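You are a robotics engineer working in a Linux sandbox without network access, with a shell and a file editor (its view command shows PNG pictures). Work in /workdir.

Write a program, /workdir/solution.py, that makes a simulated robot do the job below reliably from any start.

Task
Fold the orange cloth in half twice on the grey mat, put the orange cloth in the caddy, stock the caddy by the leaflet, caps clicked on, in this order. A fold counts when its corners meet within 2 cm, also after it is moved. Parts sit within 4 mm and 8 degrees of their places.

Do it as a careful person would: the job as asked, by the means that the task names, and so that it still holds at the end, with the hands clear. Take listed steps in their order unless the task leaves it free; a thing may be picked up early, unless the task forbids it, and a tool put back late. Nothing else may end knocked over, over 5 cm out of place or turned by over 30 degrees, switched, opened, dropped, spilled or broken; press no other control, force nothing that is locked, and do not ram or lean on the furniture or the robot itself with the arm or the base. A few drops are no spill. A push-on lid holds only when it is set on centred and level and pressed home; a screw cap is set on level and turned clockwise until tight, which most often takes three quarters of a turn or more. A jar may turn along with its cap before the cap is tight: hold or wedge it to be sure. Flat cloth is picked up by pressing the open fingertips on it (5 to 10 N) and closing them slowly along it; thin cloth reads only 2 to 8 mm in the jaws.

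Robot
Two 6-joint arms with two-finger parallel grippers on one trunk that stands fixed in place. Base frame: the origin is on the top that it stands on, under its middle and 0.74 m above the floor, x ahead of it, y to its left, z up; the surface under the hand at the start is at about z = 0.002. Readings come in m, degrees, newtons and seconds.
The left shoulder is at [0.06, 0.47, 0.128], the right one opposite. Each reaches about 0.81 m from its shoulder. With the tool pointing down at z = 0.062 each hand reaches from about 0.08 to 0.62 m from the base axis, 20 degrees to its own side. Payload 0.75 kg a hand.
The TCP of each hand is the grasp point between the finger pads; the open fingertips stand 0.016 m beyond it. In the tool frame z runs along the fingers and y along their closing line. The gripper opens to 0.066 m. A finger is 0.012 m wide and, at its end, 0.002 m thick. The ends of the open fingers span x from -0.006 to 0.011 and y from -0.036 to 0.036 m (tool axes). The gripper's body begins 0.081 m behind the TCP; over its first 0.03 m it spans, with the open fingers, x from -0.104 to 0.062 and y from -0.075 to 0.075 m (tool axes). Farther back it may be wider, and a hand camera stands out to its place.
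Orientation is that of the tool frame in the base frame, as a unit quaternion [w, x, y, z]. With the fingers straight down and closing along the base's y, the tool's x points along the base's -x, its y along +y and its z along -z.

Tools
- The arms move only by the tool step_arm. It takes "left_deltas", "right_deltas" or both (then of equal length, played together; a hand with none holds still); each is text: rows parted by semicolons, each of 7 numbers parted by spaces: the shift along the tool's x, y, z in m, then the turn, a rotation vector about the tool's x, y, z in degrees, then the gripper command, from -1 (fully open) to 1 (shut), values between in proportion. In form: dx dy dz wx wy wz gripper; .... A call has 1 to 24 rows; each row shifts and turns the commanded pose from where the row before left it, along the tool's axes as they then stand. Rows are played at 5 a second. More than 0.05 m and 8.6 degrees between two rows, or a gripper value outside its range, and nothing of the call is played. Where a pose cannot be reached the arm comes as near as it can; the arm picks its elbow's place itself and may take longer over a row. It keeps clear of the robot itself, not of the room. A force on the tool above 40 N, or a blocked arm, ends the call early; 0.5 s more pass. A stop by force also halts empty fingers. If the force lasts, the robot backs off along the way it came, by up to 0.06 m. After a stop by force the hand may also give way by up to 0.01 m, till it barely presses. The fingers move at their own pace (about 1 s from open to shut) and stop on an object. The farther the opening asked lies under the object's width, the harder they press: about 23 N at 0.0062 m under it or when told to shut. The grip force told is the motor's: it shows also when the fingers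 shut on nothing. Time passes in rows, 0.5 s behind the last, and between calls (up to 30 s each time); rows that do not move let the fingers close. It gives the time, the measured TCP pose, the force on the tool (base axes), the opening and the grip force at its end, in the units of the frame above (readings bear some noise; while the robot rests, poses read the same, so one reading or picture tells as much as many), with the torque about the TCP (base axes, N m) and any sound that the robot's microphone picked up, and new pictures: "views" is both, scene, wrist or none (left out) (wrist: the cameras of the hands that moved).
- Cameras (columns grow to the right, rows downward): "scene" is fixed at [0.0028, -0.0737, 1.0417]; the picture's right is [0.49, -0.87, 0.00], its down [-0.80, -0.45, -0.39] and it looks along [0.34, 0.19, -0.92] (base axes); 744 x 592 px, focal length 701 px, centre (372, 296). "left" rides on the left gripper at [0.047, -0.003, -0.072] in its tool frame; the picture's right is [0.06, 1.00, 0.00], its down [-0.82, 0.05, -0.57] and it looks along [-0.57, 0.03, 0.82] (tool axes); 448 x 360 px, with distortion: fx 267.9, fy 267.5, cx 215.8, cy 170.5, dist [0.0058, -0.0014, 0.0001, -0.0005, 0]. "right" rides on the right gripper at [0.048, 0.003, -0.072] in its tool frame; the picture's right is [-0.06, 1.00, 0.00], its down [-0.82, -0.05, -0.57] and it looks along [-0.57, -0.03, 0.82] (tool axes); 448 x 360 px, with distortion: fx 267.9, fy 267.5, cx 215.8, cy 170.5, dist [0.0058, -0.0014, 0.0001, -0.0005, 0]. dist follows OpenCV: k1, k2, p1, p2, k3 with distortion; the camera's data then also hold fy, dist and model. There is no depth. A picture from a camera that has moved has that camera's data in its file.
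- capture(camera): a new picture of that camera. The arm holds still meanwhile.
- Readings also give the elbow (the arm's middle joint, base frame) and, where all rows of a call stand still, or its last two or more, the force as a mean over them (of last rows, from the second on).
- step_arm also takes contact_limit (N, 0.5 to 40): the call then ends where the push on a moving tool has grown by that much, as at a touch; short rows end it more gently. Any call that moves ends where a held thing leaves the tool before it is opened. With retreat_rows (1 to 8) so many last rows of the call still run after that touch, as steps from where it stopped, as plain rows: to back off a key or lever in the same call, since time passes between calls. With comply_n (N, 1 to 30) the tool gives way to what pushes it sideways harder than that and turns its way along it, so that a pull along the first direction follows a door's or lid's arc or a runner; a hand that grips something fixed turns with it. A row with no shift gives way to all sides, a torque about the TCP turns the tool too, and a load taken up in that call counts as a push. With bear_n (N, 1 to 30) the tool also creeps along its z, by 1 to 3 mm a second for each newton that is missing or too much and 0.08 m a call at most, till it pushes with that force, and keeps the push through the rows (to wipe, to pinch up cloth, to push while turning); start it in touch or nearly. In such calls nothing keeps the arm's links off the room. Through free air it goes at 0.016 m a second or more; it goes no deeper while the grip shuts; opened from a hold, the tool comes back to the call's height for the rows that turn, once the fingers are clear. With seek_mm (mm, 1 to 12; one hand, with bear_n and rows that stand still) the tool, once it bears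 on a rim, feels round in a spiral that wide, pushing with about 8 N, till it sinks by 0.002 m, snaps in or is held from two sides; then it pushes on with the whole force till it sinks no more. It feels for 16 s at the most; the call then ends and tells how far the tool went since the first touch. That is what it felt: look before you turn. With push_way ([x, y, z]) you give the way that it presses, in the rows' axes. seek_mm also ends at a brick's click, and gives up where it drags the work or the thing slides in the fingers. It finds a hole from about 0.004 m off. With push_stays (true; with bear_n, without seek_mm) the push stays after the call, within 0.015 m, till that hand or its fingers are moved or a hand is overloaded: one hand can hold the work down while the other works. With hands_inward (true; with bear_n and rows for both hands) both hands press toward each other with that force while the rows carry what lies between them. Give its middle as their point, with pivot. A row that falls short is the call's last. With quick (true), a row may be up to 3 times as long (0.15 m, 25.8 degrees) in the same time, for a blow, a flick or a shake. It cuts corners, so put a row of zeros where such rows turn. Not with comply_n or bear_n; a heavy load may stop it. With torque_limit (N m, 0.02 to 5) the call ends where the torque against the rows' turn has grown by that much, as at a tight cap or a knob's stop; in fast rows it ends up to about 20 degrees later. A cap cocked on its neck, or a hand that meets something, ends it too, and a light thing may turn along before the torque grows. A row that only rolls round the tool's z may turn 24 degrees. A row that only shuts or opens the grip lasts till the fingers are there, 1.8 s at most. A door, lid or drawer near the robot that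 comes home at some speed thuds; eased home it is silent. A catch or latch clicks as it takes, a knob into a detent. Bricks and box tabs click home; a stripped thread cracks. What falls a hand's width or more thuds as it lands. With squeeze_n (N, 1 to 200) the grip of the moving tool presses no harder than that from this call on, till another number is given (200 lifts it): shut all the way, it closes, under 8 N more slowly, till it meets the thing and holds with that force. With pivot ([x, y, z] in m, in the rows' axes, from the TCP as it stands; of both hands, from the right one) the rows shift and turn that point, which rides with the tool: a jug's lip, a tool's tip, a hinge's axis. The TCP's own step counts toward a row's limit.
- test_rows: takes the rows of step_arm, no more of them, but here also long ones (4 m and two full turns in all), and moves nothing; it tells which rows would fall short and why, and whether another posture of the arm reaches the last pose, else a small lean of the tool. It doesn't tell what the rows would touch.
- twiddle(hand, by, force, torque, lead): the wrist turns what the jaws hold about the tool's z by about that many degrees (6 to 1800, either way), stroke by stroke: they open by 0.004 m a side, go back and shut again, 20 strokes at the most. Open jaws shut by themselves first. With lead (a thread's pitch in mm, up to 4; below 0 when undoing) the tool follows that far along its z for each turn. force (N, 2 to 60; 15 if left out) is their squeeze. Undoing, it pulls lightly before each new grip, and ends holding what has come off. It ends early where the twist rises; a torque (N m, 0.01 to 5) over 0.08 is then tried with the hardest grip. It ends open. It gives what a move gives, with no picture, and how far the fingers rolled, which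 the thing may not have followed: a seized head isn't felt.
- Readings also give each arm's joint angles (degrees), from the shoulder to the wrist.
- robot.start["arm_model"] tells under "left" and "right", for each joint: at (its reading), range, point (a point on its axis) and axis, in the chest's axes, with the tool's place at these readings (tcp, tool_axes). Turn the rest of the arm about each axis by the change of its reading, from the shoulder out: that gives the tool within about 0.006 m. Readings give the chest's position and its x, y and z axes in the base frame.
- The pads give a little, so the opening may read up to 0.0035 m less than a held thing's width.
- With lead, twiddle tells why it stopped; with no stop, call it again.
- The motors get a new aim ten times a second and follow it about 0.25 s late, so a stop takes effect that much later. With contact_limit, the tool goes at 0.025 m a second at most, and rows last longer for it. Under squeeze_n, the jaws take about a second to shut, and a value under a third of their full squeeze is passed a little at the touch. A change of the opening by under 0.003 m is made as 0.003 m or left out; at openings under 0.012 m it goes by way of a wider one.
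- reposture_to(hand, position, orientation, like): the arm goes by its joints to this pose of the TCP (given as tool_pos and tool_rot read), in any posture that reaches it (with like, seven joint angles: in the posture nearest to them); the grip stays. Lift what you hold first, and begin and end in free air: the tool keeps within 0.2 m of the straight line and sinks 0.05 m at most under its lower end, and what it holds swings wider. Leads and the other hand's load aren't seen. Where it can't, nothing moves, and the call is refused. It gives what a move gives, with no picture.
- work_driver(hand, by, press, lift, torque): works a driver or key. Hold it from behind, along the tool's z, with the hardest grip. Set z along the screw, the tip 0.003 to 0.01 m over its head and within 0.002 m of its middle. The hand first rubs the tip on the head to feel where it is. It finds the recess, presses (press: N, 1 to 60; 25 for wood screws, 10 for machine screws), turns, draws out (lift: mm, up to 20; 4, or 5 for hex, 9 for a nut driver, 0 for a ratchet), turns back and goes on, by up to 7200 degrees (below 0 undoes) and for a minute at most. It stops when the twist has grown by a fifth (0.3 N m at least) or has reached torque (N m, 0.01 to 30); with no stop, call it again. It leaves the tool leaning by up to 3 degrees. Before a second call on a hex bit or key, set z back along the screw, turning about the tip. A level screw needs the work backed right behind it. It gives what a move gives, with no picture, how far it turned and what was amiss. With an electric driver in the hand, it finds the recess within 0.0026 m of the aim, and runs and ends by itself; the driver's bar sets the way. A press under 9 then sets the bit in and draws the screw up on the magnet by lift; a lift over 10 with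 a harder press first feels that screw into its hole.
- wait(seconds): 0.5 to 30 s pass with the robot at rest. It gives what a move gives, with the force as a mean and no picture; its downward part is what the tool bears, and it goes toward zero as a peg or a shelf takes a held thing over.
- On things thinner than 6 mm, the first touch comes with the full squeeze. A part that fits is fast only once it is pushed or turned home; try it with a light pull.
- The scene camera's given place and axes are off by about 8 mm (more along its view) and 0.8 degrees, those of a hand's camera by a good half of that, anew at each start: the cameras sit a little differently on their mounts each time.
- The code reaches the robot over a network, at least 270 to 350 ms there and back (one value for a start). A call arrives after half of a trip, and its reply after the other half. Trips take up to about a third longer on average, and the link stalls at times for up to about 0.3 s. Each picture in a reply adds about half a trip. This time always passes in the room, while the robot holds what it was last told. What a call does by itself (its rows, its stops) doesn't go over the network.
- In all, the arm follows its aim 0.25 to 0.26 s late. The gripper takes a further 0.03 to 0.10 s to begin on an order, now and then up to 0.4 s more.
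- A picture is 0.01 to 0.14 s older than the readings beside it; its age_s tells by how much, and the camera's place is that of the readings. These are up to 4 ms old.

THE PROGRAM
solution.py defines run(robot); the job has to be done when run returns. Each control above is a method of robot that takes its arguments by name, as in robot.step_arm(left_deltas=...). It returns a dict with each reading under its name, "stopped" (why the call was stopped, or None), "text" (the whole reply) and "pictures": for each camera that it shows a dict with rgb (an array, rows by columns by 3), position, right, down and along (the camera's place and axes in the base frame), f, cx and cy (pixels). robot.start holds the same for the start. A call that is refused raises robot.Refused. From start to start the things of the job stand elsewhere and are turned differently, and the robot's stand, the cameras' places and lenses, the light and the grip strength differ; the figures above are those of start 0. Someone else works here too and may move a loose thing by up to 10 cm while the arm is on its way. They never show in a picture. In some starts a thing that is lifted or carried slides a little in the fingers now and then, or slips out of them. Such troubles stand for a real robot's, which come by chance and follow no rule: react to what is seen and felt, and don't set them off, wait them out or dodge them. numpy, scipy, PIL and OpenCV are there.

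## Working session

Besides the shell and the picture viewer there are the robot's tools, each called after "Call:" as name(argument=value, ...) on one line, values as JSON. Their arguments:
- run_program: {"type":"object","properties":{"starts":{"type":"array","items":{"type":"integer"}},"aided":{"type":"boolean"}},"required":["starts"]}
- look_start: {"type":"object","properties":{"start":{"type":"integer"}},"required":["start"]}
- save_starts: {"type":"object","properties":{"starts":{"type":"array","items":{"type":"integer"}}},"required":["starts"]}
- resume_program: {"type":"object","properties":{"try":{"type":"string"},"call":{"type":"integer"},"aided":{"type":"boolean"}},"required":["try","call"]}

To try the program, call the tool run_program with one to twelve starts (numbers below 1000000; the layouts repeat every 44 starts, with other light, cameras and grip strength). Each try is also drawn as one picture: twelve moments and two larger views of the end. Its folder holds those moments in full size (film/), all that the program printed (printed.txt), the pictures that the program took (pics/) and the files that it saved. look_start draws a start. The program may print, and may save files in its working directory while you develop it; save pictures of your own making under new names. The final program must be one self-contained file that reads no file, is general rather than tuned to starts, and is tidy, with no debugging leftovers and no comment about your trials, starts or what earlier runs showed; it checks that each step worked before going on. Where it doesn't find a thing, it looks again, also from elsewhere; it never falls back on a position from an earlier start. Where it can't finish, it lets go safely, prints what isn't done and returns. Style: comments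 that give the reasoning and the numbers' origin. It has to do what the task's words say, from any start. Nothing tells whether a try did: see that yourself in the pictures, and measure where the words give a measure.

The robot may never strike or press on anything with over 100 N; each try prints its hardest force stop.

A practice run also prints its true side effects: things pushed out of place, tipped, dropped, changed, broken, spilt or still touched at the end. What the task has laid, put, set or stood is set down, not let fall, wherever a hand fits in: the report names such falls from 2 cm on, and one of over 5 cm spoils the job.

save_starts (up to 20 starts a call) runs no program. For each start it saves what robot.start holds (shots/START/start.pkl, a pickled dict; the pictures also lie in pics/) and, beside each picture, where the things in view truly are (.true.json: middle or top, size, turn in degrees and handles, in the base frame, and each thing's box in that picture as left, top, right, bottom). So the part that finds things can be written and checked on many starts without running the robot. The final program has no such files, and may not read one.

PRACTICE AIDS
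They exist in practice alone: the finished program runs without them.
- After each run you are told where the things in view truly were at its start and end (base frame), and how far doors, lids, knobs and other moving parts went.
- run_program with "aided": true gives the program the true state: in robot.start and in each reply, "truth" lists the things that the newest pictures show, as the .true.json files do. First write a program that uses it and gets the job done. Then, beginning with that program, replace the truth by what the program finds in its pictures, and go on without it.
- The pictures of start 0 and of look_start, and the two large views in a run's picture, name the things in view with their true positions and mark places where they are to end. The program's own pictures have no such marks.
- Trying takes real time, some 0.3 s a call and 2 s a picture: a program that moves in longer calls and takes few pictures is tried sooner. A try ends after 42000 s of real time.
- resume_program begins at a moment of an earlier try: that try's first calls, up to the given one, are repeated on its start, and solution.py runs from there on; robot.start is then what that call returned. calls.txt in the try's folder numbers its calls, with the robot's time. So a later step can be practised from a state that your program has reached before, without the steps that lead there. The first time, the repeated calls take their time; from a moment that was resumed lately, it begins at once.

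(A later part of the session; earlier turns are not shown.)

```bash
cd /workdir; cat dev/cl3.py dev/x12.py dev/hook.py dev/cl.py dev/build.py
```

```text
exec(open('/workdir/dev/cl.py').read())
def tcorners(arms):
    t=dbg_truth('orange cloth');f=shift(arms);c=np.array([f(q) for q in t['own_corners']])
    dbg('cloth',(c*1e3).round().astype(int).tolist(),t['lies_open'],t['top_z'],'sides',(norm(c-np.roll(c,1,0))*1e3).round().astype(int),'diag',(norm(c[:2]-c[2:])*1e3).round().astype(int))
    return c
def show(x):dbg('plan',[{s[0]:np.round(np.r_[st[s][0][:2]*1e3,wrap(st[s][1][0]),st[s][1][1:]]).astype(int).tolist() for s in st} if st else None for st in x or [None]])
def centre(room):
    m=room.world.pose('mat')[0];return np.array([m[0]-.035,np.clip(-.11,m[1]-.06,m[1]+.06),0])
def look(arms,C,tag):
    dbg_tag(tag);sh=look_at_cloth(arms,C);c=tcorners(arms);q=sh.frame(-28 if tag=='strip' else 0)
    dbg('sheet area %.3f unseen %d'%(sh.area,sh.unseen),'sides',(norm(q-np.roll(q,1,0))*1e3).round().astype(int),'gaps',[int(norm(sh.nearest(p)-p)*1e3) for p in q])
    dbg_sheet(sh,c,tag);dbg_save(tag,arms,C=C);return sh
def dbg_sheet(sh,c,tag,half=.19):
    cell=half/300;u=np.arange(half,-half,-cell)[:600];m=sh.middle;X,Y=np.meshgrid(m[0]+u,m[1]+u,indexing='ij');P=np.stack([X,Y,X*0+.004],-1)
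    acc=np.zeros((600,600,3));n=np.zeros((600,600,1))
    for v in sh.views:
        px=v.pixels(P).astype(np.float32);im=cv2.remap(np.ascontiguousarray(v.rgb[...,::-1]),px[...,0],px[...,1],cv2.INTER_CUBIC);s=v.sees(P)[...,None];acc+=im*s;n+=s
    im=(acc/np.maximum(n,1)).astype(np.uint8);f=lambda p:(int((m[1]+half-p[1])/cell),int((m[0]+half-p[0])/cell))
    for k,p in enumerate(c):cv2.circle(im,f(p),4,(0,255,0),2);cv2.putText(im,str(k),f(p),0,.8,(255,255,255),2)
    if sh.area<.9 and tag[:4] in('heap','laid'):
        for d,p,h in sh.peaks():cv2.line(im,f(p),f(p-toward(h)*.015),(255,255,0),2);cv2.putText(im,'%d'%d,f(p-toward(h)*.025+[-.004,.01,0]),0,.8,(255,255,0),2)
    cv2.putText(im,os.getcwd().split('/')[-1].replace('start','')+' '+tag,(3,28),0,1,(0,255,255),2);dbg_img('S_'+tag,im)
COUNT=[0]
def pinch(arms,side):
    v=(COUNT[0]+int(os.getcwd().split('start')[-1].split('_')[0]))%3;COUNT[0]+=1;t=arms.reply['time_s']
    bear(arms,side,arms.jaws[side],5,2 if v==2 else 5,squeeze_n=200)
    bear(arms,side,0,1,2 if v==2 else 5,**({'squeeze_n':20} if v==1 else {}));a=(arms.opening(side),arms.reply[side+'_grasp_force']);t=arms.reply['time_s']-t
    if a[1]<15:arms.play({side:[(arms.joints(side),0)]*3},squeeze_n=21)
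    dbg('pinch v%d %.0fs'%(v,t),a,(arms.opening(side),arms.reply[side+'_grasp_force']))
def take(arms,st,opening=PINCH,top=CLOTH_Z):
    come_down(arms,st,opening,top)
    for s in st:pinch(arms,s)
    arms.move_all(one_step(raised(st,.04)),step=.008,look=True)
    ok=all(holds_cloth(arms,s) for s in st)
    if not ok:dbg('## MISS',[arms.opening(s) for s in st]);arms.move_all(one_step(raised(st,.014)),step=.008);let_go(arms,st)
    return ok
def let_go(arms,sides,opening=.026):
    arms.set_jaws(dict.fromkeys(sides,opening),rows=2);rise(arms,sides)
def lay(arms,plan):
    for stance,step,rest in zip(plan,[.015,.015]+[.012]*(len(plan)-3)+[.006],[2,4]+[0]*(len(plan)-3)+[1]):
        if not arms.move_all({s:[tip_pose(*stance[s])] for s in stance},step=step,rest=rest):dbg('## STOP',arms.reply['stopped'])
def slide(arms,shifts,force=4,step=.008):
    t=arms.track({s:[shifted(arms,s,d)] for s,d in shifts.items()},step)
    return arms.play({s:[(arms.joints(s),arms.jaws[s])]*4+x+x[-1:] for s,x in t.items()},bear_n=force)
def tug(arms,room,points,shifts):
    st=best_stance(room,{s:[(0,at_height(p,.004),(yaw,lean,0)) for yaw in range(0,360,20) for lean in LEANS] for s,p in points.items()},0,(0,.05));show([st])
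    come_down(arms,st,0);slide(arms,shifts);rise(arms,st)
def spread(arms,room,sh):
    C=centre(room);pairs=[]
    for a,b in itertools.permutations(sh.peaks()[:7],2):
        d=norm(a[1]-b[1]);u=heading(a[1]-b[1])
        if not(.1<d<SIDE+.008 and abs(wrap(u-90))<100):continue
        g=np.sign((sh.middle-a[1])@toward(u+90))
        pairs.append((a[0]+b[0]+(abs(wrap(a[2]-u-135*g))+abs(wrap(b[2]-u-45*g)))/4+300*max(0,.2-d)+abs(wrap(u-90))/8,a,b,g))
    for cost,a,b,g in sorted(pairs,key=lambda p:p[0]):
        al={'left':a[2]+45*g,'right':b[2]-45*g}
        st=best_stance(room,{'left':corner_choices(at_height(a[1],.004),al['left'],a[2]-45*g),'right':corner_choices(at_height(b[1],.004),al['right'],b[2]+45*g)},PINCH,(0,.05))
        if st is None:continue
        turns={'left':wrap(-90-al['left']),'right':wrap(90-al['right'])}
        ends={s:C+np.array([SIDE/2+.02,k*(SIDE/2-.01),0]) for s,k in(('left',1),('right',-1))}
        plan=plan_laying(room,st,ends,turns,0,glide(SIDE-.03,.04))
        if plan:break
    else:raise Trouble('no pair')
    dbg('## pair',round(cost),a[1],b[1],g);show([st]);show(plan)
    if not take(arms,st):return
    # stretch
    arms.move_all(one_step(raised(st,.07)),step=.012)
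    u=unit(at_height(st['left'][0]-st['right'][0],0));more=(SIDE-.02-norm(st['left'][0]-st['right'][0]))/2
    lay(arms,plan);let_go(arms,st,.034)
def smooth(arms,room,sh,way,far):
    q=sh.frame(0);pair,ways=((1,2),(135,-135)) if way<0 else ((0,3),(45,-45))
    c=[sh.nearest(q[k]+toward(w)*.02) for k,w in zip(pair,ways)]
    want=max(0,SIDE+.001-norm(c[0]-c[1]))/2;u=unit(c[0]-c[1])
    tug(arms,room,{s:p-toward(w)*.016 for s,p,w in zip(SHOULDER,c,ways)},{s:np.array([way*far,0,0])+u*want*np.sign(w) for s,w in zip(SHOULDER,ways)})
def flatten(arms,room):
    C=centre(room);sh=look(arms,C+[.04,0,0],'heap');tugs=0
    for k in range(5):
        if sh.area>.975:return sh
        if sh.area>.86 and tugs<2:
            if tugs:smooth(arms,room,sh,1,.04);sh=look(arms,C,'fwd')
            smooth(arms,room,sh,-1,.05);tugs+=1;sh=look(arms,C,'tug')
        else:spread(arms,room,sh);tugs=0;sh=look(arms,C+[.03,0,0],'laid')
    return sh
def fold(arms,room,choices,M,U,drag,opening,top):
    st=best_stance(room,choices,opening,(0,.05));show([st]);d=st['left'][0]-st['right'][0]
    ends={'left':M+toward(U)*norm(d)/2,'right':M-toward(U)*norm(d)/2}
    plan=plan_laying(room,st,ends,dict.fromkeys(st,wrap(U-heading(d))),U-90,glide(SIDE/2,drag));show(plan)
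    if not take(arms,dict(list(st.items())),opening,top):return False
    lay(arms,plan);let_go(arms,st);return True
def fold1(arms,room,sh):
    C=centre(room);q=sh.frame(0);L=SIDE/2-MARGIN/2
    P={'left':q[1]+unit(q[0]-q[1])*L,'right':q[2]+unit(q[3]-q[2])*L};u=heading(P['left']-P['right'])
    ch={s:edge_choices(at_height(sh.edge(P[s]+toward(h)*.05,h+180),.004),h) for s,h in(('left',u+180),('right',u))}
    fold(arms,room,ch,C+[.055,-.045,0],62,.05,PINCH,.004);return look(arms,C,'strip')
def fold2(arms,room,sh):
    C=centre(room);q=sh.frame(-28);op,cl=(q[1]+q[2])/2,(q[0]+q[3])/2;u=heading(op-cl);n=toward(u)
    op,cl=sh.edge(op-n*.05,u),sh.edge(cl+n*.05,u+180)
    ch={'left':margin_choices(at_height(op,.005),u+180,.004),'right':margin_choices(at_height(cl,.005),u,.005)}
    fold(arms,room,ch,C+[.09,.03,0],100,.07,PINCH+.004,.005);return look(arms,C,'packet')
def stow(arms,room,sh):
    q=sh.frame(10);inw=heading(q[3]-q[1]);tip=at_height(q[1]+toward(inw)*.022,.003);w=arms.world
    st=best_stance(room,{'left':[(0,tip,(inw+f,l,0)) for f in(0,180) for l in LEANS]},WEDGE,(0,.05));show([st])
    yaw=heading(w.pose('caddy')[1][:,0]);way=135+wrap(yaw,90);mid=w.point('caddy',TRAY_MIDDLE);L=SIDE/2*2**.5-.022
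    end=mid+toward(way)*(L-SIDE/4*2**.5)
    plan=plan_laying(room,st,{'left':end},{'left':wrap(way+180-inw)},way,[(L+.01,L+.075),(L+.01,L+.02),(L-.04,L-.025),(.012,.035),(0,.013)]);show(plan)
    travel(arms,{'right':PARKED['right']})
    if not take(arms,st,WEDGE,.003):return
    for k in range(2):arms.move('left',tip_pose(*plan[k]['left']),step=.015,rest=3);scene(arms,'hang')
    for k in range(2,6):arms.move('left',tip_pose(*plan[k]['left']),step=.01);k in(3,5) and scene(arms,'low')
    let_go(arms,['left'],.05);dbg_tag('tray');travel(arms,{'left':looking_at(mid,-30,-15,.22)},look=True);c=tcorners(arms)
    v=arms.view('left');dbg_sheet(Sheet([v],mid),c,'tray');dbg_save('tray',arms)
exec(open('/workdir/dev/cl3.py').read())
def main(robot):
    arms=dbg_begin(robot);room=true_room(arms)
    sh=flatten(arms,room);sh=fold1(arms,room,sh)
    if not .47<sh.area<.58:return
    sh=fold2(arms,room,sh)
    if sh.area<.33:stow(arms,room,sh)
# ---- dev only ----
import pickle, os, sys, time, traceback
np.set_printoptions(precision=4, suppress=True, linewidth=220)
LOG = []; TAG = ['']; OFF = [0]
def dbg(*a):
    with open('dbg.txt', 'a') as f: print(*a, file=f)
def dbg_tag(t): TAG[0] = t; dbg('##', t)
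def dbg_img(name, im):
    os.makedirs('dbg', exist_ok=True); cv2.imwrite('dbg/%03d_%s.jpg' % (len(LOG) - 1, name), im)
def dbg_move(arms, tracks, options):
    r = arms.reply; LOG[-1][1]['_state'] = arms.world.state.copy()
    extra = [l for l in r['text'].split('\n') if not l.startswith(('left_', 'right_', 'chest', 'left joints', 'right joints', 'time_s', 'truth', 'stops so far'))]
    for s in tracks:
        dbg('%3d %4.0f' % (len(LOG) - 1, r['time_s']), s[0], 'n%d' % len(tracks[s]), np.round(arms.tip(s), 4), 'e', np.round(difference(arms.pose(s), arms.world.tool_pose(s, tracks[s][-1][0])), 1), 'F', r[s + '_contact_force'], 'op', r[s + '_opening'], r[s + '_grasp_force'], options or '', str(extra)[:300] if extra else '')
def dbg_truth(name):
    for _, r in LOG[::-1]:
        for t in r.get('truth', []):
            if t['name'] == name: return t
class Rec:
    def __init__(s, robot):
        s.r = robot; s.start = robot.start; s.Refused = robot.Refused; LOG.append(('start', dict(robot.start)))
    def __getattr__(s, name):
        def f(**k):
            r = getattr(s.r, name)(**k); d = dict(r); d['_call'] = (name, k); LOG.append((TAG[0], d)); return r
        return f
def dbg_key(r): return tuple(np.round(np.r_[r['time_s'], r['left_tool_pos'], r['right_tool_pos']], 4).tolist())
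def dbg_save(name, arms, **extra):
    """state for resuming at the present call"""
    a = {k: v for k, v in vars(arms).items() if k not in ('robot', 'world', 'reply')}
    pickle.dump((dbg_key(arms.reply), dict(vars(arms.world)), a, extra), open('state_%s_%d.pkl' % (name, OFF[0] + len(LOG) - 1), 'wb'))
    dbg('saved', name, OFF[0] + len(LOG) - 1, arms.reply['time_s'])
def dbg_resume(robot):
    """arms, extra for a resumed try, or None"""
    import glob
    if robot.start['time_s'] == 0: return None
    key = np.array(dbg_key(robot.start)); best = None
    for f in glob.glob('/workdir/runs/*/state_*.pkl'):
        try: k, w, a, extra = pickle.load(open(f, 'rb'))
        except Exception: continue
        d = np.abs(np.array(k) - key) @ np.r_[0.001, np.ones(6)]
        if best is None or d < best[0]: best = d, f, w, a, extra
    d, f, w, a, extra = best; dbg('resumed', f, d); OFF[0] = int(f[:-4].split('_')[-1])
    world = World(); vars(world).update(w); arms = Arms(robot, world); vars(arms).update({k: v for k, v in a.items() if k not in ('told', 'lead')})
    return arms, extra
def dbg_begin(robot):
    got = dbg_resume(robot)
    if got: return got[0]
    arms = Arms(robot, World()); survey(arms); w = arms.world
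    for s in SHOULDER: dbg(s, np.round(w.arm(s), 1))
    for t, n in (('mat', 'grey mat'), ('caddy', 'teal cleaning caddy')): dbg(t, w.pose(t)[0], heading(w.pose(t)[1][:, 0]), dbg_truth(n))
    dbg_save('survey', arms); return arms
def dev_run(robot, main):
    try: main(Rec(robot))
    except Exception: dbg(traceback.format_exc()); print(traceback.format_exc()[-1500:])
    finally:
        for _, r in LOG:
            if 'pictures' in r: r['pictures'] = {c: {**P, 'rgb': None, 'png': cv2.imencode('.png', P['rgb'])[1]} for c, P in r['pictures'].items()}
        pickle.dump(LOG, open('log.pkl', 'wb'))
LIKE = []
def dbg_like(*a): LIKE.append(a)

def scene(arms,tag=''):
    dbg_tag(tag);r=arms.robot.capture(camera='scene');t=dbg_truth('orange cloth')
    c=np.array(t['own_corners']);dbg('cloth',c.tolist(),t['lies_open'],t['top_z'],'sides',np.round(norm(c-np.roll(c,1,0)),3),{k:v for k,v in t.items() if k not in('name','centre','corners','top_z','own_corners','lies_open')});return c,np.array(t['centre'])
def best_rot(side,pts,yaw,period=180,turn_cost=.5):
    out=heading(pts[0]-SHOULDER[side]);y0=out+wrap(yaw-out,period);best=(1e9,)
    for l in range(0,50,5):
        for d in range(-90,91,10):
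            R=tool_rot(y0+d,l);ps=[tip_pose(p,R) for p in pts]
            if all(reachable(side,*p) for p in ps):
                best=min(best,(l+abs(d)*turn_cost+2*max(0,60-min(inverse(side,*p)[2] for p in ps)),l,d))
    dbg('rot',side,y0,best);return tool_rot(y0+best[2],best[1])
def low(R):return .0051*np.sqrt(1-min(1,R[2,2]**2))
def pinch_old(arms,poses,opening=.03,force=5,z=.007):
    """poses: side->(xy,R)"""
    up=lambda h:{s:tip_pose(at_height(p,h+low(R)),R) for s,(p,R) in poses.items()}
    for s in poses:arms.jaws[s]=opening
    arms.move_all({s:[p] for s,p in up(.08).items()})
    arms.move_all({s:[p] for s,p in up(.035).items()},step=.02,rest=1,look=True)
    arms.move_all({s:[p] for s,p in up(.015).items()},step=.01,rest=1)
    arms.settle(up(.013),.002,2)
    arms.move_all({s:[p] for s,p in up(z).items()},step=.01,rest=1)
    for s in poses:
        way=(-arms.pose(s)[1][2]).round(4).tolist()
        arms.play({s:[(arms.joints(s),opening)]*6},bear_n=force,push_way=way)
        q=arms.joints(s);steps=list(np.arange(opening-.005,.0119,-.005))+[0]
        if not arms.play({s:[(q,o) for o in steps]},bear_n=force,push_way=way,look=True):arms.set_jaws({s:0},look=True)
def lifted(arms,s,dz,d=(0,0,0)):
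    p,R=arms.pose(s);return p+UP*dz+d,R
def overview(arms):
    m=arms.world.pose('mat')[0];arms.jaws.update(left=.066,right=.066)
    arms.move_all({'left':[PARKED['left']],'right':[survey_pose(.3,-.26,40)]},look=True)
SH=dict(zip(['bottle','blower','tube','pot','blue cap','black cap','lid'],['white spray bottle','red air blower','yellow swab tube','green putty pot','blue bottle cap','black tube cap','green pot lid']))
def true_room(arms):
    room=Room(arms.world);arms.robot.capture(camera='scene')
    for n,m in SH.items():
        t=dbg_truth(m)
        if t:room.feet[n]=at_height(t['centre'],0)
    return room
def shift(arms):
    t=dbg_truth('grey mat');p,R=arms.world.pose('mat');A=rot_z(wrap(heading(R[:,0])-90,180))
    return lambda q:at_height(p+A@(np.array(q)-t['top']),q[2])
def options(room,side,tip,yaw,slack=(0,),flip=(0,180),leans=range(-30,46,5),opening=.04,rise=(0,.04),banks=(0,)):
    out=[];pre=[]
    for f,d,l,b in itertools.product(flip,slack,leans,banks):
        R=tool_rot(yaw+f+d,l,b);c=abs(l)*.5+abs(d)+abs(b)*.6+max(strain(side,tip_pose(tip+UP*h,R)) for h in rise)
        if c<1e3:pre.append((c,wrap(yaw+f+d),l,b))
    for c,*x in sorted(pre)[:120]:
        R=tool_rot(*x);cl=min(room.clearance(tip_pose(tip+UP*h,R),opening) for h in rise)
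        if cl>.008:out.append((c+max(0,.025-cl)*1500,*x))
    return sorted(out)
def choose(room,tips,yaws,flips=None,**k):
    o={s:options(room,s,tips[s],yaws[s],flip=flips[s] if flips else (0,180),**k)[:40] for s in tips}
    for c,a,b in sorted((a[0]+b[0],a,b) for a in o['left'] for b in o['right']):
        g=hands_gap({s:tip_pose(tips[s],tool_rot(*x[1:])) for s,x in(('left',a),('right',b))})
        if g>.02:dbg('choose',np.round(a,1),np.round(b,1),round(g,3));return {'left':a[1:],'right':b[1:]}
    raise Trouble('no stance %s %s'%(o['left'][:1],o['right'][:1]))
def goto(arms,poses):
    arms.move_all({s:[(at_height(arms.pose(s)[0],max(.17,arms.pose(s)[0][2])),arms.pose(s)[1]),(at_height(p,.17),R)] for s,(p,R) in poses.items()})
def pinch2(arms,P,opening=.032,force=5,z=.007):
    up=lambda h:{s:tip_pose(at_height(p,h+low(R)),R) for s,(p,R) in P.items()}
    for s in P:arms.jaws[s]=opening
    goto(arms,up(.1))
    arms.move_all({s:[p] for s,p in up(z+.02).items()},step=.02,rest=1,look=True)
    arms.move_all({s:[p] for s,p in up(z+.007).items()},step=.01,rest=1)
    arms.settle(up(z+.005),.0015,2)
    arms.move_all({s:[p] for s,p in up(z).items()},step=.01,rest=1)
    for s in P:
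        way=(-arms.pose(s)[1][2]).round(4).tolist()
        arms.play({s:[(arms.joints(s),opening)]*4},bear_n=force,push_way=way)
        if not arms.play({s:[(arms.joints(s),0)]},bear_n=force,push_way=way,look=True):arms.set_jaws({s:0},look=True)
def fold_by_middle(arms,room,pts,mid_end,u_end,d_end,L,opening=.032,z=.007,drag=.04,tag='',zend=.012):
    """pts: side->pinch point; u_end: heading right->left at the end; d_end: +1/-1 lay toward u+90*d"""
    u=heading(pts['left']-pts['right']);span=norm((pts['left']-pts['right'])[:2])
    st=choose(room,{s:at_height(p,.004) for s,p in pts.items()},{'left':u+180,'right':u},slack=(0,-10,10))
    flips={s:(0 if abs(wrap(st[s][0]-(u+180 if s=='left' else u)))<90 else 180,) for s in pts}
    pinch2(arms,{s:(pts[s],tool_rot(*st[s])) for s in pts},opening,z=z)
    def at(mid,u,h,**k):
        tips={s:at_height(mid+toward(u)*span/2*sg,h) for s,sg in(('left',1),('right',-1))}
        c=choose(room,tips,{'left':u+180,'right':u},flips,slack=(0,-15,15),rise=(0,),opening=0,banks=(0,-15,15,-30,30,-45,45),**k)
        return {s:tip_pose(tips[s],tool_rot(*c[s])) for s in tips}
    def go(*ps,**k):arms.move_all({s:[p[s] for p in ps] for s in pts},**k)
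    mid=(pts['left']+pts['right'])/2;d=toward(u_end+90*d_end)
    go({s:tip_pose(at_height(pts[s],.04),tool_rot(*st[s])) for s in pts},step=.008,look=True);scene(arms,tag+'lift')
    go(at(mid,u,L+.03),step=.015,rest=3,look=True);scene(arms,tag+'hang')
    dbg_save('hang',arms)
    go(at(mid_end-d*(L+drag+.02),u_end,L+.03),step=.015,rest=3)
    go(at(mid_end-d*(L*.5+drag*.6),u_end,L*.5),step=.012,look=True);scene(arms,tag+'half')
    go(at(mid_end-d*.02,u_end,.022),at(mid_end,u_end,zend),step=.01,look=True);scene(arms,tag+'laid')
    arms.set_jaws({s:.024 for s in pts},rows=2);arms.move_all({s:[lifted(arms,s,.04),lifted(arms,s,.16)] for s in pts},step=.02)
def top_view(arms,c,tag='top'):
    arms.jaws.update(left=.066,right=.066);dbg_tag(tag);y=heading(c-SHOULDER['right'])
    arms.move_all({'left':[PARKED['left']],'right':[looking_at(c-toward(y)*.0,y,-20,.25)]},look=True)
"""build.py dev [experiment.py] | final | lib"""
import sys,glob,re
parts=[open(f).read().rstrip('\n')+'\n' for f in sorted(glob.glob('/workdir/src/*.py'))]
src='\n\n'.join(parts)
if sys.argv[1]=='final':
    src='\n'.join(l for l in src.split('\n') if not l.rstrip().endswith('#DBG'))
    assert 'dbg' not in src.lower()
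    open('/workdir/solution.py','w').write(src)
else:
    src=src.replace('def run(robot):','def main(robot):')+'\n\n'+open('/workdir/dev/hook.py').read()
    open('/workdir/dev/lib.py','w').write(src)
    if sys.argv[1]=='dev':
        if len(sys.argv)>2:src+='\n\n'+open(sys.argv[2]).read()
        src+='\n\ndef run(robot):\n    dev_run(robot, main)\n'
        open('/workdir/solution.py','w').write(src)
compile(src,'s','exec')
```

```bash
cd /workdir; cat src/b_view.py
```

```text
# ---------------------------------------------------------------------------------------------
# Pictures, and the calibration of the arms from them
# ---------------------------------------------------------------------------------------------

# Sizes of the mat and the caddy, measured in pictures. The caddy's own frame has x along the
# row of sockets, from the first to the last of the leaflet, and y from them toward the tray.
MAT_HALF = np.array([0.21, 0.19])
MAT_TOP = 0.002
BLOCK = (np.array([-0.1, -0.125, 0.0]), np.array([0.1, -0.063, 0.024]))
TRAY = (np.array([-0.1, -0.063, 0.0]), np.array([0.1, 0.125, 0.034]))
TRAY_MIDDLE = np.array([0.0, 0.031, 0.004])
TRAY_HALF = np.array([0.096, 0.09])
SOCKETS = np.array([[x, -0.094, 0.024] for x in (-0.07025, -0.01925, 0.02875, 0.07075)])
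SOCKET_RADII = (0.0165, 0.0215, 0.013, 0.0175)
SOCKET_DEPTH = 0.02

# Colours are told by ln(red / green) and ln(blue / green), which shade hardly changes. Each
# camera's cast is taken out by bringing the wooden top to these values.
WOOD = np.array([0.25, -0.48])


class Edges:
    """Points on a thing's edges, with the edge's direction and the normals of both its faces."""

    def __init__(self, rows):
        self.at, self.along, self.first, self.second = (np.array(c, float) for c in zip(*rows))


def box_edges(low, high, spacing=0.009):
    rows, axes = [], np.eye(3)
    for a, i, j in itertools.product(range(3), (0, 1), (0, 1)):
        b, c = (a + 1) % 3, (a + 2) % 3
        count = max(1, int((high[a] - low[a]) / spacing))
        for t in (np.arange(count) + 0.5) / count:
            p = np.empty(3)
            p[a], p[b], p[c] = low[a] + (high[a] - low[a]) * t, (low, high)[i][b], (low, high)[j][c]
            rows.append((p, axes[a], axes[b] * (2 * i - 1), axes[c] * (2 * j - 1)))
    return rows


MAT_EDGES = Edges(r for r in box_edges(np.r_[-MAT_HALF, 0], np.r_[MAT_HALF, MAT_TOP])
                  if r[0][2] == MAT_TOP)
CADDY_EDGES = Edges(r for r in box_edges(*BLOCK) + box_edges(*TRAY) if r[0][1] != TRAY[0][1])
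RIM_EDGES = Edges((centre + radius * toward(a), toward(a + 90), -toward(a), -toward(a))
                  for centre, radius in zip(SOCKETS, SOCKET_RADII) for a in range(0, 360, 15))


def finger_lines(opening, sign):
    """The corners of a fingertip and the directions of the two long edges that outline the finger
    in its hand's camera (tool frame; triangulated from pictures at several openings)."""
    near, far = (np.array([x, sign * opening / 2, TIP[2]]) for x in (0.0074, -0.0028))
    return near, far, np.array([0.18, sign * 0.511, -1]), np.array([-0.363, sign * 0.101, -1])


def finger_edges(opening):
    rows = []
    for sign in (-1, 1):
        near, far, outer, inner = finger_lines(opening, sign)
        for start, way, steps, out in ((near, outer, np.linspace(0.002, 0.03, 14), [1, 0, 0]),
                                       (far, inner, np.linspace(0.003, 0.055, 20), [0, -sign, 0]),
                                       (near, far - near, np.linspace(0.2, 0.8, 6), [0, -sign, 0])):
            rows += [(start + way * t, unit(way), out, out) for t in steps]
    return Edges(rows)


def read_pose(reply, side):
    turn = Rotation.from_quat(np.roll(reply[side + "_tool_rot"], -1))
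    return np.array(reply[side + "_tool_pos"], float), turn.as_matrix()


def sample(image, pixels, order=1, outside=None):
    mode = {"mode": "nearest"} if outside is None else {"cval": outside}
    return ndimage.map_coordinates(image, [pixels[..., 1], pixels[..., 0]], order=order, **mode)


def blobs(mask, least):
    """The connected parts of a mask with at least so many pixels, the largest first."""
    count, labels, stats, _ = cv2.connectedComponentsWithStats(mask.astype(np.uint8))
    order = sorted(range(1, count), key=lambda k: -stats[k, cv2.CC_STAT_AREA])
    return [labels == k for k in order if stats[k, cv2.CC_STAT_AREA] >= least]


def grow(mask, pixels):
    """The mask widened by so many pixels, or narrowed for a negative number."""
    disc = cv2.getStructuringElement(cv2.MORPH_ELLIPSE, (2 * abs(pixels) + 1,) * 2)
    return (cv2.dilate if pixels > 0 else cv2.erode)(mask.astype(np.uint8), disc) > 0


class View:
    """A hand camera's picture with the best estimate of where it was taken."""

    def __init__(self, reply, side, world):
        picture = reply["pictures"][side]
        self.side, self.world, self.rgb = side, world, picture["rgb"]
        self.shape = self.rgb.shape[:2]
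        self.opening = reply[side + "_opening"]
        p, R = read_pose(reply, side)
        self.joints = inverse(side, p, R)
        axes = np.array([picture["right"], picture["down"], picture["along"]]).T
        self.given_mount = R.T @ (picture["position"] - p), R.T @ axes
        self.given_focal = np.array([picture["f"], picture.get("fy", picture["f"])])
        self.centre = np.array([picture["cx"], picture["cy"]]) - 0.5
        self.radial = picture.get("dist", [0.0])[0]
        self.play = np.zeros(6)     # what the arm's model misses in this one posture
        self.smooth = cv2.GaussianBlur(self.rgb.astype(np.float32), (0, 0), 0.7) + 4
        world.mounts.setdefault(side, self.given_mount)
        self.balance()
        self.place()

    def balance(self):
        cast = self.world.casts.get(self.side, np.zeros(2))
        image = self.smooth * np.exp([-cast[0], 0, -cast[1]]).astype(np.float32)
        red, green, blue = np.moveaxis(image, 2, 0)
        level = image.mean(axis=2)
        self.light = np.log(level)
        self.red, self.blue = np.log(red / green), np.log(blue / green)
        # Differences instead of ratios keep a blurred edge in its place.
        self.tealness, self.warmth = (green - red) / level, (red - blue) / level
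        wood = (np.abs(self.red - WOOD[0]) < 0.12) & (np.abs(self.blue - WOOD[1]) < 0.15)
        self.table_light = np.median(self.light[wood] if wood.mean() > 0.02 else self.light)

    def place(self):
        """Take up the newest calibration."""
        self.tool = self.world.tool_pose(self.side, self.joints, self.play)
        self.at, self.axes = self.world.camera_pose(self.side, self.tool)
        self.focal = self.given_focal * (1 + self.world.arm(self.side)[FOCAL] / 100)
        mask = np.zeros(self.shape, np.uint8)
        for sign in (-1, 1):
            near, far, outer, inner = finger_lines(self.opening, sign)
            # The last two corners take in the bulge at the finger's root.
            corners = [near, far, far + inner * 0.085, near + outer * 0.055,
                       near + outer * 0.046 + [0.005, 0, 0], near + outer * 0.046 + [0.005, sign * 0.05, 0],
                       near + outer * 0.07 + [-0.03, sign * 0.05, 0]]
            outline = self.pixels(self.from_tool(np.array(corners)))
            cv2.fillConvexPoly(mask, cv2.convexHull(np.round(outline).astype(np.int32)), 1)
        self.free = ~grow(mask, 3)

    def from_tool(self, points):
        return self.tool[0] + points @ self.tool[1].T

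    def depth(self, points):
        return (points - self.at) @ self.axes[:, 2]

    def pixels(self, points):
        local = (points - self.at) @ self.axes
        flat = local[..., :2] / np.maximum(local[..., 2:], 0.005)
        bulge = 1 + self.radial * np.minimum((flat ** 2).sum(-1, keepdims=True), 2)
        return flat * bulge * self.focal + self.centre

    def rays(self, pixels):
        flat = (np.asarray(pixels, float) - self.centre) / self.focal
        flat = flat / (1 + self.radial * (flat ** 2).sum(-1, keepdims=True))
        return np.concatenate([flat, np.ones_like(flat[..., :1])], axis=-1) @ self.axes.T

    def on_plane(self, pixels, z):
        rays = self.rays(pixels)
        return self.at + rays * (z - self.at[2]) / np.minimum(rays[..., 2:], -1e-3)

    def sees(self, points):
        return (sample(self.free, self.pixels(points), 0, False) > 0) & (self.depth(points) > 0.02)

    def find_edges(self, points, along, outward, image, span, least, free=None):
        """Search across predicted edges for where the image falls most steeply going outward.

        Gives the indices of the points with such a fall, its pixels and the pixel normals.
        """
        start = self.pixels(points)
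        tangent = unit(self.pixels(points + along * 1e-3) - start)
        normal = tangent[:, ::-1] * [1, -1]
        normal *= np.sign(((self.pixels(points + outward * 1e-3) - start) * normal).sum(1))[:, None]
        steps = np.arange(-span - 2, span + 2.1, 0.5)
        line = start[:, None] + steps[None, :, None] * normal[:, None]
        profile = np.mean([sample(image, line + k * tangent[:, None]) for k in (-1.5, 0, 1.5)], 0)
        steps, fall = steps[2:-2], profile[:, :-4] - profile[:, 4:]
        fall = fall * sample(self.free if free is None else free, line[:, 2:-2], 0, False)
        peak = np.argmax(fall * (1 - 0.3 * np.abs(steps) / span), 1).clip(1, len(steps) - 2)
        before, top, after = (fall[np.arange(len(points)), peak + k] for k in (-1, 0, 1))
        shift = 0.25 * (before - after) / np.minimum(before - 2 * top + after, -1e-6)
        found = start + (steps[peak] + shift.clip(-0.5, 0.5))[:, None] * normal
        good = np.flatnonzero((top > least) & (before > 0) & (after > 0) & (self.depth(points) > 0.02))
        return good, found[good], normal[good]

    def slopes(self, points, normals):
        """How far the points' pixels move along the normals for a m of their own motion."""
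        local = (points - self.at) @ self.axes
        scaled = normals * self.focal / local[:, 2:]
        along = -(scaled * local[:, :2]).sum(1, keepdims=True) / local[:, 2:]
        return np.hstack([scaled, along]) @ self.axes.T

    def teal(self):
        return (self.red < -0.3) & (self.blue > -0.42) & (self.blue < 0.1 - 0.1 * self.red)

    def grey(self):
        return (np.abs(self.red) < 0.15) & (np.abs(self.blue) < 0.25)

    def orange(self):
        return (self.red > 0.2 - 0.36 * self.blue) & (self.blue < -0.2) & (self.red < -1.5 * self.blue)


def moved(pose, change):
    """A pose shifted by change[:3] (mm) and turned by change[3:] about its own origin."""
    return pose[0] + change[:3] * 1e-3, rot(change[3:]) @ pose[1]


def difference(pose, other):
    return np.r_[(pose[0] - other[0]) * 1e3, rotvec(pose[1] @ other[1].T)]


# What is unknown about an arm, with its likely size (mm, degrees, degrees per N m, per cent).
# The tool is some mm and 2 to 6 degrees off its reading and the camera about 5 mm and 0.4 degrees
# off its given mount; these terms explain that to about 1 mm and 0.15 degrees, the PLAY.
ZEROS, SAG, STAND, MOUNT, FOCAL = slice(0, 6), slice(6, 12), slice(12, 18), slice(18, 24), 24
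ARM_SPREAD = np.r_[1.5, 1, 1.2, 2.5, 2.5, 2, 0.01, 0.04, 0.4, 0.7, 0.7, 2,
                   6, 3, 3, 0.25, 0.25, 0.01, 4, 4, 4, 0.25, 0.25, 0.25, 0.5]
PLAY = np.r_[0.8, 0.8, 0.8, 0.15, 0.15, 0.15]
# The caddy may rest with one end on the mat, hence its leeway in height and tilt.
THING_SPREAD = {"mat": np.r_[30, 30, 0.05, 0.01, 0.01, 6], "caddy": np.r_[30, 30, 0.6, 0.15, 0.15, 8]}
SLOTS = {"left": slice(0, 25), "right": slice(25, 50), "mat": slice(50, 56), "caddy": slice(56, 62)}


class World:
    """One least-squares estimate of both arms' errors and of the mat's and caddy's poses."""

    def __init__(self):
        self.state, self.prior = np.zeros(62), np.zeros(62)
        self.cov = np.diag(np.r_[ARM_SPREAD, ARM_SPREAD, THING_SPREAD["mat"], THING_SPREAD["caddy"]] ** 2)
        self.rough, self.mounts, self.casts = {}, {}, {}

    def arm(self, side):
        return self.state[SLOTS[side]]

    def pose(self, thing):
        return moved(self.rough[thing], self.state[SLOTS[thing]])

    def point(self, thing, own):
        p, R = self.pose(thing)
        return p + np.asarray(own) @ R.T

    def own(self, thing, points):
        p, R = self.pose(thing)
        return (points - p) @ R

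    def put(self, thing, x, y, yaw):
        """Start afresh from a rough pose of the thing."""
        slot = SLOTS[thing]
        self.rough[thing] = np.array([x, y, 0.0]), rot_z(yaw)
        self.state[slot] = self.prior[slot] = 0
        self.cov[slot, :] = self.cov[:, slot] = 0
        self.cov[slot, slot] = np.diag(THING_SPREAD[thing] ** 2)

    def tool_pose(self, side, joints, play=np.zeros(6), errors=None):
        """Where the tool truly is at these joint readings."""
        e = self.arm(side) if errors is None else errors
        p, R, _, _ = forward(side, joints + e[ZEROS] + e[SAG] * gravity_torque(side, joints))
        origin, tilt = moved((SHOULDER[side], np.eye(3)), e[STAND])
        return moved((origin + tilt @ (p - SHOULDER[side]), tilt @ R), play)

    def joints_for(self, side, pose):
        """The joint readings at which the tool truly has this pose."""
        e = self.arm(side)
        origin, tilt = moved((SHOULDER[side], np.eye(3)), e[STAND])
        joints = inverse(side, SHOULDER[side] + tilt.T @ (pose[0] - origin), tilt.T @ pose[1]) - e[ZEROS]
        return joints - e[SAG] * gravity_torque(side, joints)

    def camera_pose(self, side, tool, errors=None):
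        e = self.arm(side) if errors is None else errors
        p, R = moved(self.mounts[side], e[MOUNT])
        return tool[0] + tool[1] @ p, tool[1] @ R

    def learn_cast(self, views):
        """The commonest warm colour in a camera's pictures of the table is the wood's."""
        side = views[0].side
        old = self.casts.get(side, np.zeros(2))
        warm = np.concatenate([np.stack([v.red, v.blue], -1)[v.free & (v.light > 4)][::5] for v in views])
        counts, reds, blues = np.histogram2d(*(warm + old).T, (np.arange(0.1, 0.48, 0.01),
                                                               np.arange(-0.72, -0.27, 0.01)))
        i, j = np.unravel_index(ndimage.gaussian_filter(counts, 3).argmax(), counts.shape)
        self.casts[side] = np.array([reds[i], blues[j]]) - WOOD
        for view in views:
            view.balance()

    def sightings(self, view, thing, span):
        """Edge points of a thing in a view: a list of (points, their pixels, pixel normals)."""
        if thing == "fingers":
            e = finger_edges(view.opening)
            points, R = view.from_tool(e.at), view.tool[1]
            i, found, normal = view.find_edges(points, e.along @ R.T, e.first @ R.T, -view.light, span,
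                                               0.25, np.ones(view.shape, bool))
            return [(points[i], found, normal)]
        p, R = self.pose(thing)
        plans = {"mat": [(MAT_EDGES, -view.warmth, span, 0.15)],
                 "caddy": [(CADDY_EDGES, view.tealness, span, 0.15), (RIM_EDGES, view.light, min(span, 8), 0.12)]}
        result = []
        for e, image, reach, least in plans[thing]:
            points, along, first, second = p + e.at @ R.T, e.along @ R.T, e.first @ R.T, e.second @ R.T
            keep = view.sees(points)
            if e is CADDY_EDGES:    # only its outline: there one face is seen and the other is not
                sight = view.at - points
                keep &= ((sight * first).sum(1) > 0) != ((sight * second).sum(1) > 0)
            outward = (first + second) * ([1, 1, 0] if e is MAT_EDGES else 1)
            i, found, normal = view.find_edges(points[keep], along[keep], outward[keep], image, reach, least)
            inside, outside = found - 2.5 * normal, found + 2.5 * normal
            if e is MAT_EDGES:
                fits = (sample(view.warmth, inside) < 0.3) & (sample(view.tealness, inside) < 0.2)
                fits &= sample(view.red, outside) < 0.45
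            else:
                fits = sample(view.tealness, outside if e is RIM_EDGES else inside) > 0.2
            result.append((points[keep][i][fits], found[fits], normal[fits]))
        return result

    def adjust(self, views, things, spans, keep=True):
        """Fit the estimate to the things' edges in these views, searching ever closer (pixels).

        With keep the result becomes the prior knowledge, so a view should be kept only once.
        """
        weight = np.linalg.inv(self.cov)
        for span in spans:
            normal, gradient, plays = weight.copy(), weight @ (self.state - self.prior), []
            for view in views:
                view.place()
                H, g = self.equations(view, things, span)
                own = np.linalg.inv(H[-6:, -6:] + np.diag(PLAY ** -2.0))
                pull = g[-6:] + view.play / PLAY ** 2
                normal += H[:-6, :-6] - H[:-6, -6:] @ own @ H[-6:, :-6]
                gradient += g[:-6] - H[:-6, -6:] @ own @ pull
                plays.append((own @ pull, own @ H[-6:, :-6]))
            step = -np.linalg.solve(normal, gradient)
            self.state += step
            for view, (alone, coupled) in zip(views, plays):
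                view.play = view.play - alone - coupled @ step
        if keep:
            self.prior, self.cov = self.state.copy(), np.linalg.inv(normal)
        for view in views:
            view.place()

    def equations(self, view, things, span):
        """Normal equations of one view in the state and, last, the view's own play."""
        side, size, camera = view.side, len(self.state) + 6, (view.at, view.axes)
        motion = np.zeros((6, size))    # of the camera, for each unknown
        for k, change in enumerate(np.eye(FOCAL + 1)[:FOCAL] * 1e-3):
            errors = self.arm(side) + change
            tool = self.tool_pose(side, view.joints, view.play, errors)
            motion[:, SLOTS[side].start + k] = difference(self.camera_pose(side, tool, errors), camera) * 1e3
        for k, change in enumerate(np.eye(6) * 1e-3):
            motion[:, k - 6] = difference(self.camera_pose(side, moved(view.tool, change)), camera) * 1e3
        on_mount = np.zeros(size, bool)
        on_mount[SLOTS[side]][MOUNT] = True

        def rigid(slopes, arms):
            return np.hstack([slopes * 1e-3, np.radians(np.cross(arms, slopes))])

        H, g = np.zeros((size, size)), np.zeros(size)
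        for thing in things:
            for points, found, normal in self.sightings(view, thing, span):
                shown, slopes = view.pixels(points), view.slopes(points, normal)
                J = -rigid(slopes, points - view.at) @ motion
                if thing == "fingers":
                    J *= on_mount
                else:
                    J[:, SLOTS[thing]] = rigid(slopes, points - self.pose(thing)[0])
                J[:, SLOTS[side].start + FOCAL] = ((shown - view.centre) * normal).sum(1) / 100
                miss = ((shown - found) * normal).sum(1)
                # Neighbouring points share their errors, so each counts as good to 1 pixel only.
                scale = max(1.0, span / 5)
                weights = 1 / (scale ** 2 + (miss * 1.5) ** 2)
                H += J.T @ (J * weights[:, None])
                g += J.T @ (weights * miss)
        return H, g

    def support(self, views, thing):
        """How many points of each kind of the thing's edges lie within a pixel of the estimate."""
        return np.sum([[np.sum(np.abs(((view.pixels(points) - found) * normal).sum(1)) < 1)
                        for points, found, normal in self.sightings(view, thing, 4)] for view in views], 0)

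    def copy(self):
        return [part.copy() for part in (self.state, self.prior, self.cov, self.rough)]

    def restore(self, saved, views=()):
        self.state, self.prior, self.cov, self.rough = (part.copy() for part in saved)
        for view in views:
            view.play = np.zeros(6)
            view.place()


class Map:
    """A square grid over the table, for what the views show as seen from straight above."""

    def __init__(self, low, high, cell):
        self.low, self.cell = np.array(low[:2], float), cell
        self.shape = tuple(np.ceil((np.array(high[:2]) - self.low) / cell).astype(int)[::-1])

    def points(self, z):
        rows, columns = np.indices(self.shape)
        return self.to_table(np.stack([columns, rows], -1), z)

    def to_table(self, cells, z):
        xy = self.low + np.asarray(cells) * self.cell
        return np.concatenate([xy, np.full_like(xy[..., :1], z)], axis=-1)

    def to_cells(self, points):
        return (np.asarray(points)[..., :2] - self.low) / self.cell

    def warp(self, view, image, z):
        """The image on the plane at height z, and where the view sees that plane."""
        points = self.points(z)
        return sample(image.astype(np.float32), view.pixels(points)), view.sees(points)


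TABLE = Map((-0.1, -0.65), (0.7, 0.65), 0.005)


def find_rectangle(views, colour, half, z):
    """x, y and yaw (up to half a turn) of the rectangle that this colour fills best, or None."""
    votes, seen = np.zeros(TABLE.shape), np.zeros(TABLE.shape)
    for view in views:
        mask, visible = TABLE.warp(view, colour(view), z)
        votes += (2 * mask - 1) * visible
        seen += visible
    votes = (votes / np.maximum(seen, 1)).astype(np.float32)
    reach = int(norm(half) / TABLE.cell) + 6
    offsets = np.moveaxis(np.indices((2 * reach + 1,) * 2)[::-1] - reach, 0, -1) * TABLE.cell
    best = (0.15 * 4 * half.prod() / TABLE.cell ** 2, None)    # less than that is no find
    for yaw in range(0, 180, 3):
        beyond = (np.abs(offsets @ rot_z(yaw)[:2, :2]) - half).max(-1)
        # The colour should fill the rectangle and be missing from a band around it.
        kernel = np.where(beyond < 0, 1, np.where(beyond < 0.025, -1, 0)).astype(np.float32)
        score = cv2.filter2D(votes, -1, kernel, borderType=cv2.BORDER_CONSTANT)
        _, top, _, cell = cv2.minMaxLoc(score)
        if top > best[0]:
            best = top, (*TABLE.to_table(cell, z)[:2], yaw)
    return best[1]


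WIDE = (30, 22, 16, 11, 8, 6, 4, 3, 3)      # 6 degrees of error are 28 pixels
CLOSE = (8, 5, 3, 3)


def find_caddy(world, views, others=()):
    """Find the caddy anew. Its outline leaves the heading open; the sockets' rims settle it."""
    rough = find_rectangle(views, View.teal, np.array([0.1, 0.125]), 0.02)
    if rough is None:
        return False
    saved, tries = world.copy(), []
    for quarter in range(4):
        world.put("caddy", rough[0], rough[1], rough[2] + 90 * quarter)
        world.adjust(views, ("caddy", *others), WIDE, keep=False)
        outline, rims = world.support(views, "caddy")
        tries.append((outline + 2 * rims, rims, world.copy()))
        world.restore(saved, views)
    _, rims, best = max(tries, key=lambda t: t[0])
    if rims >= 15:
        world.restore(best, views)
    return rims >= 15
```

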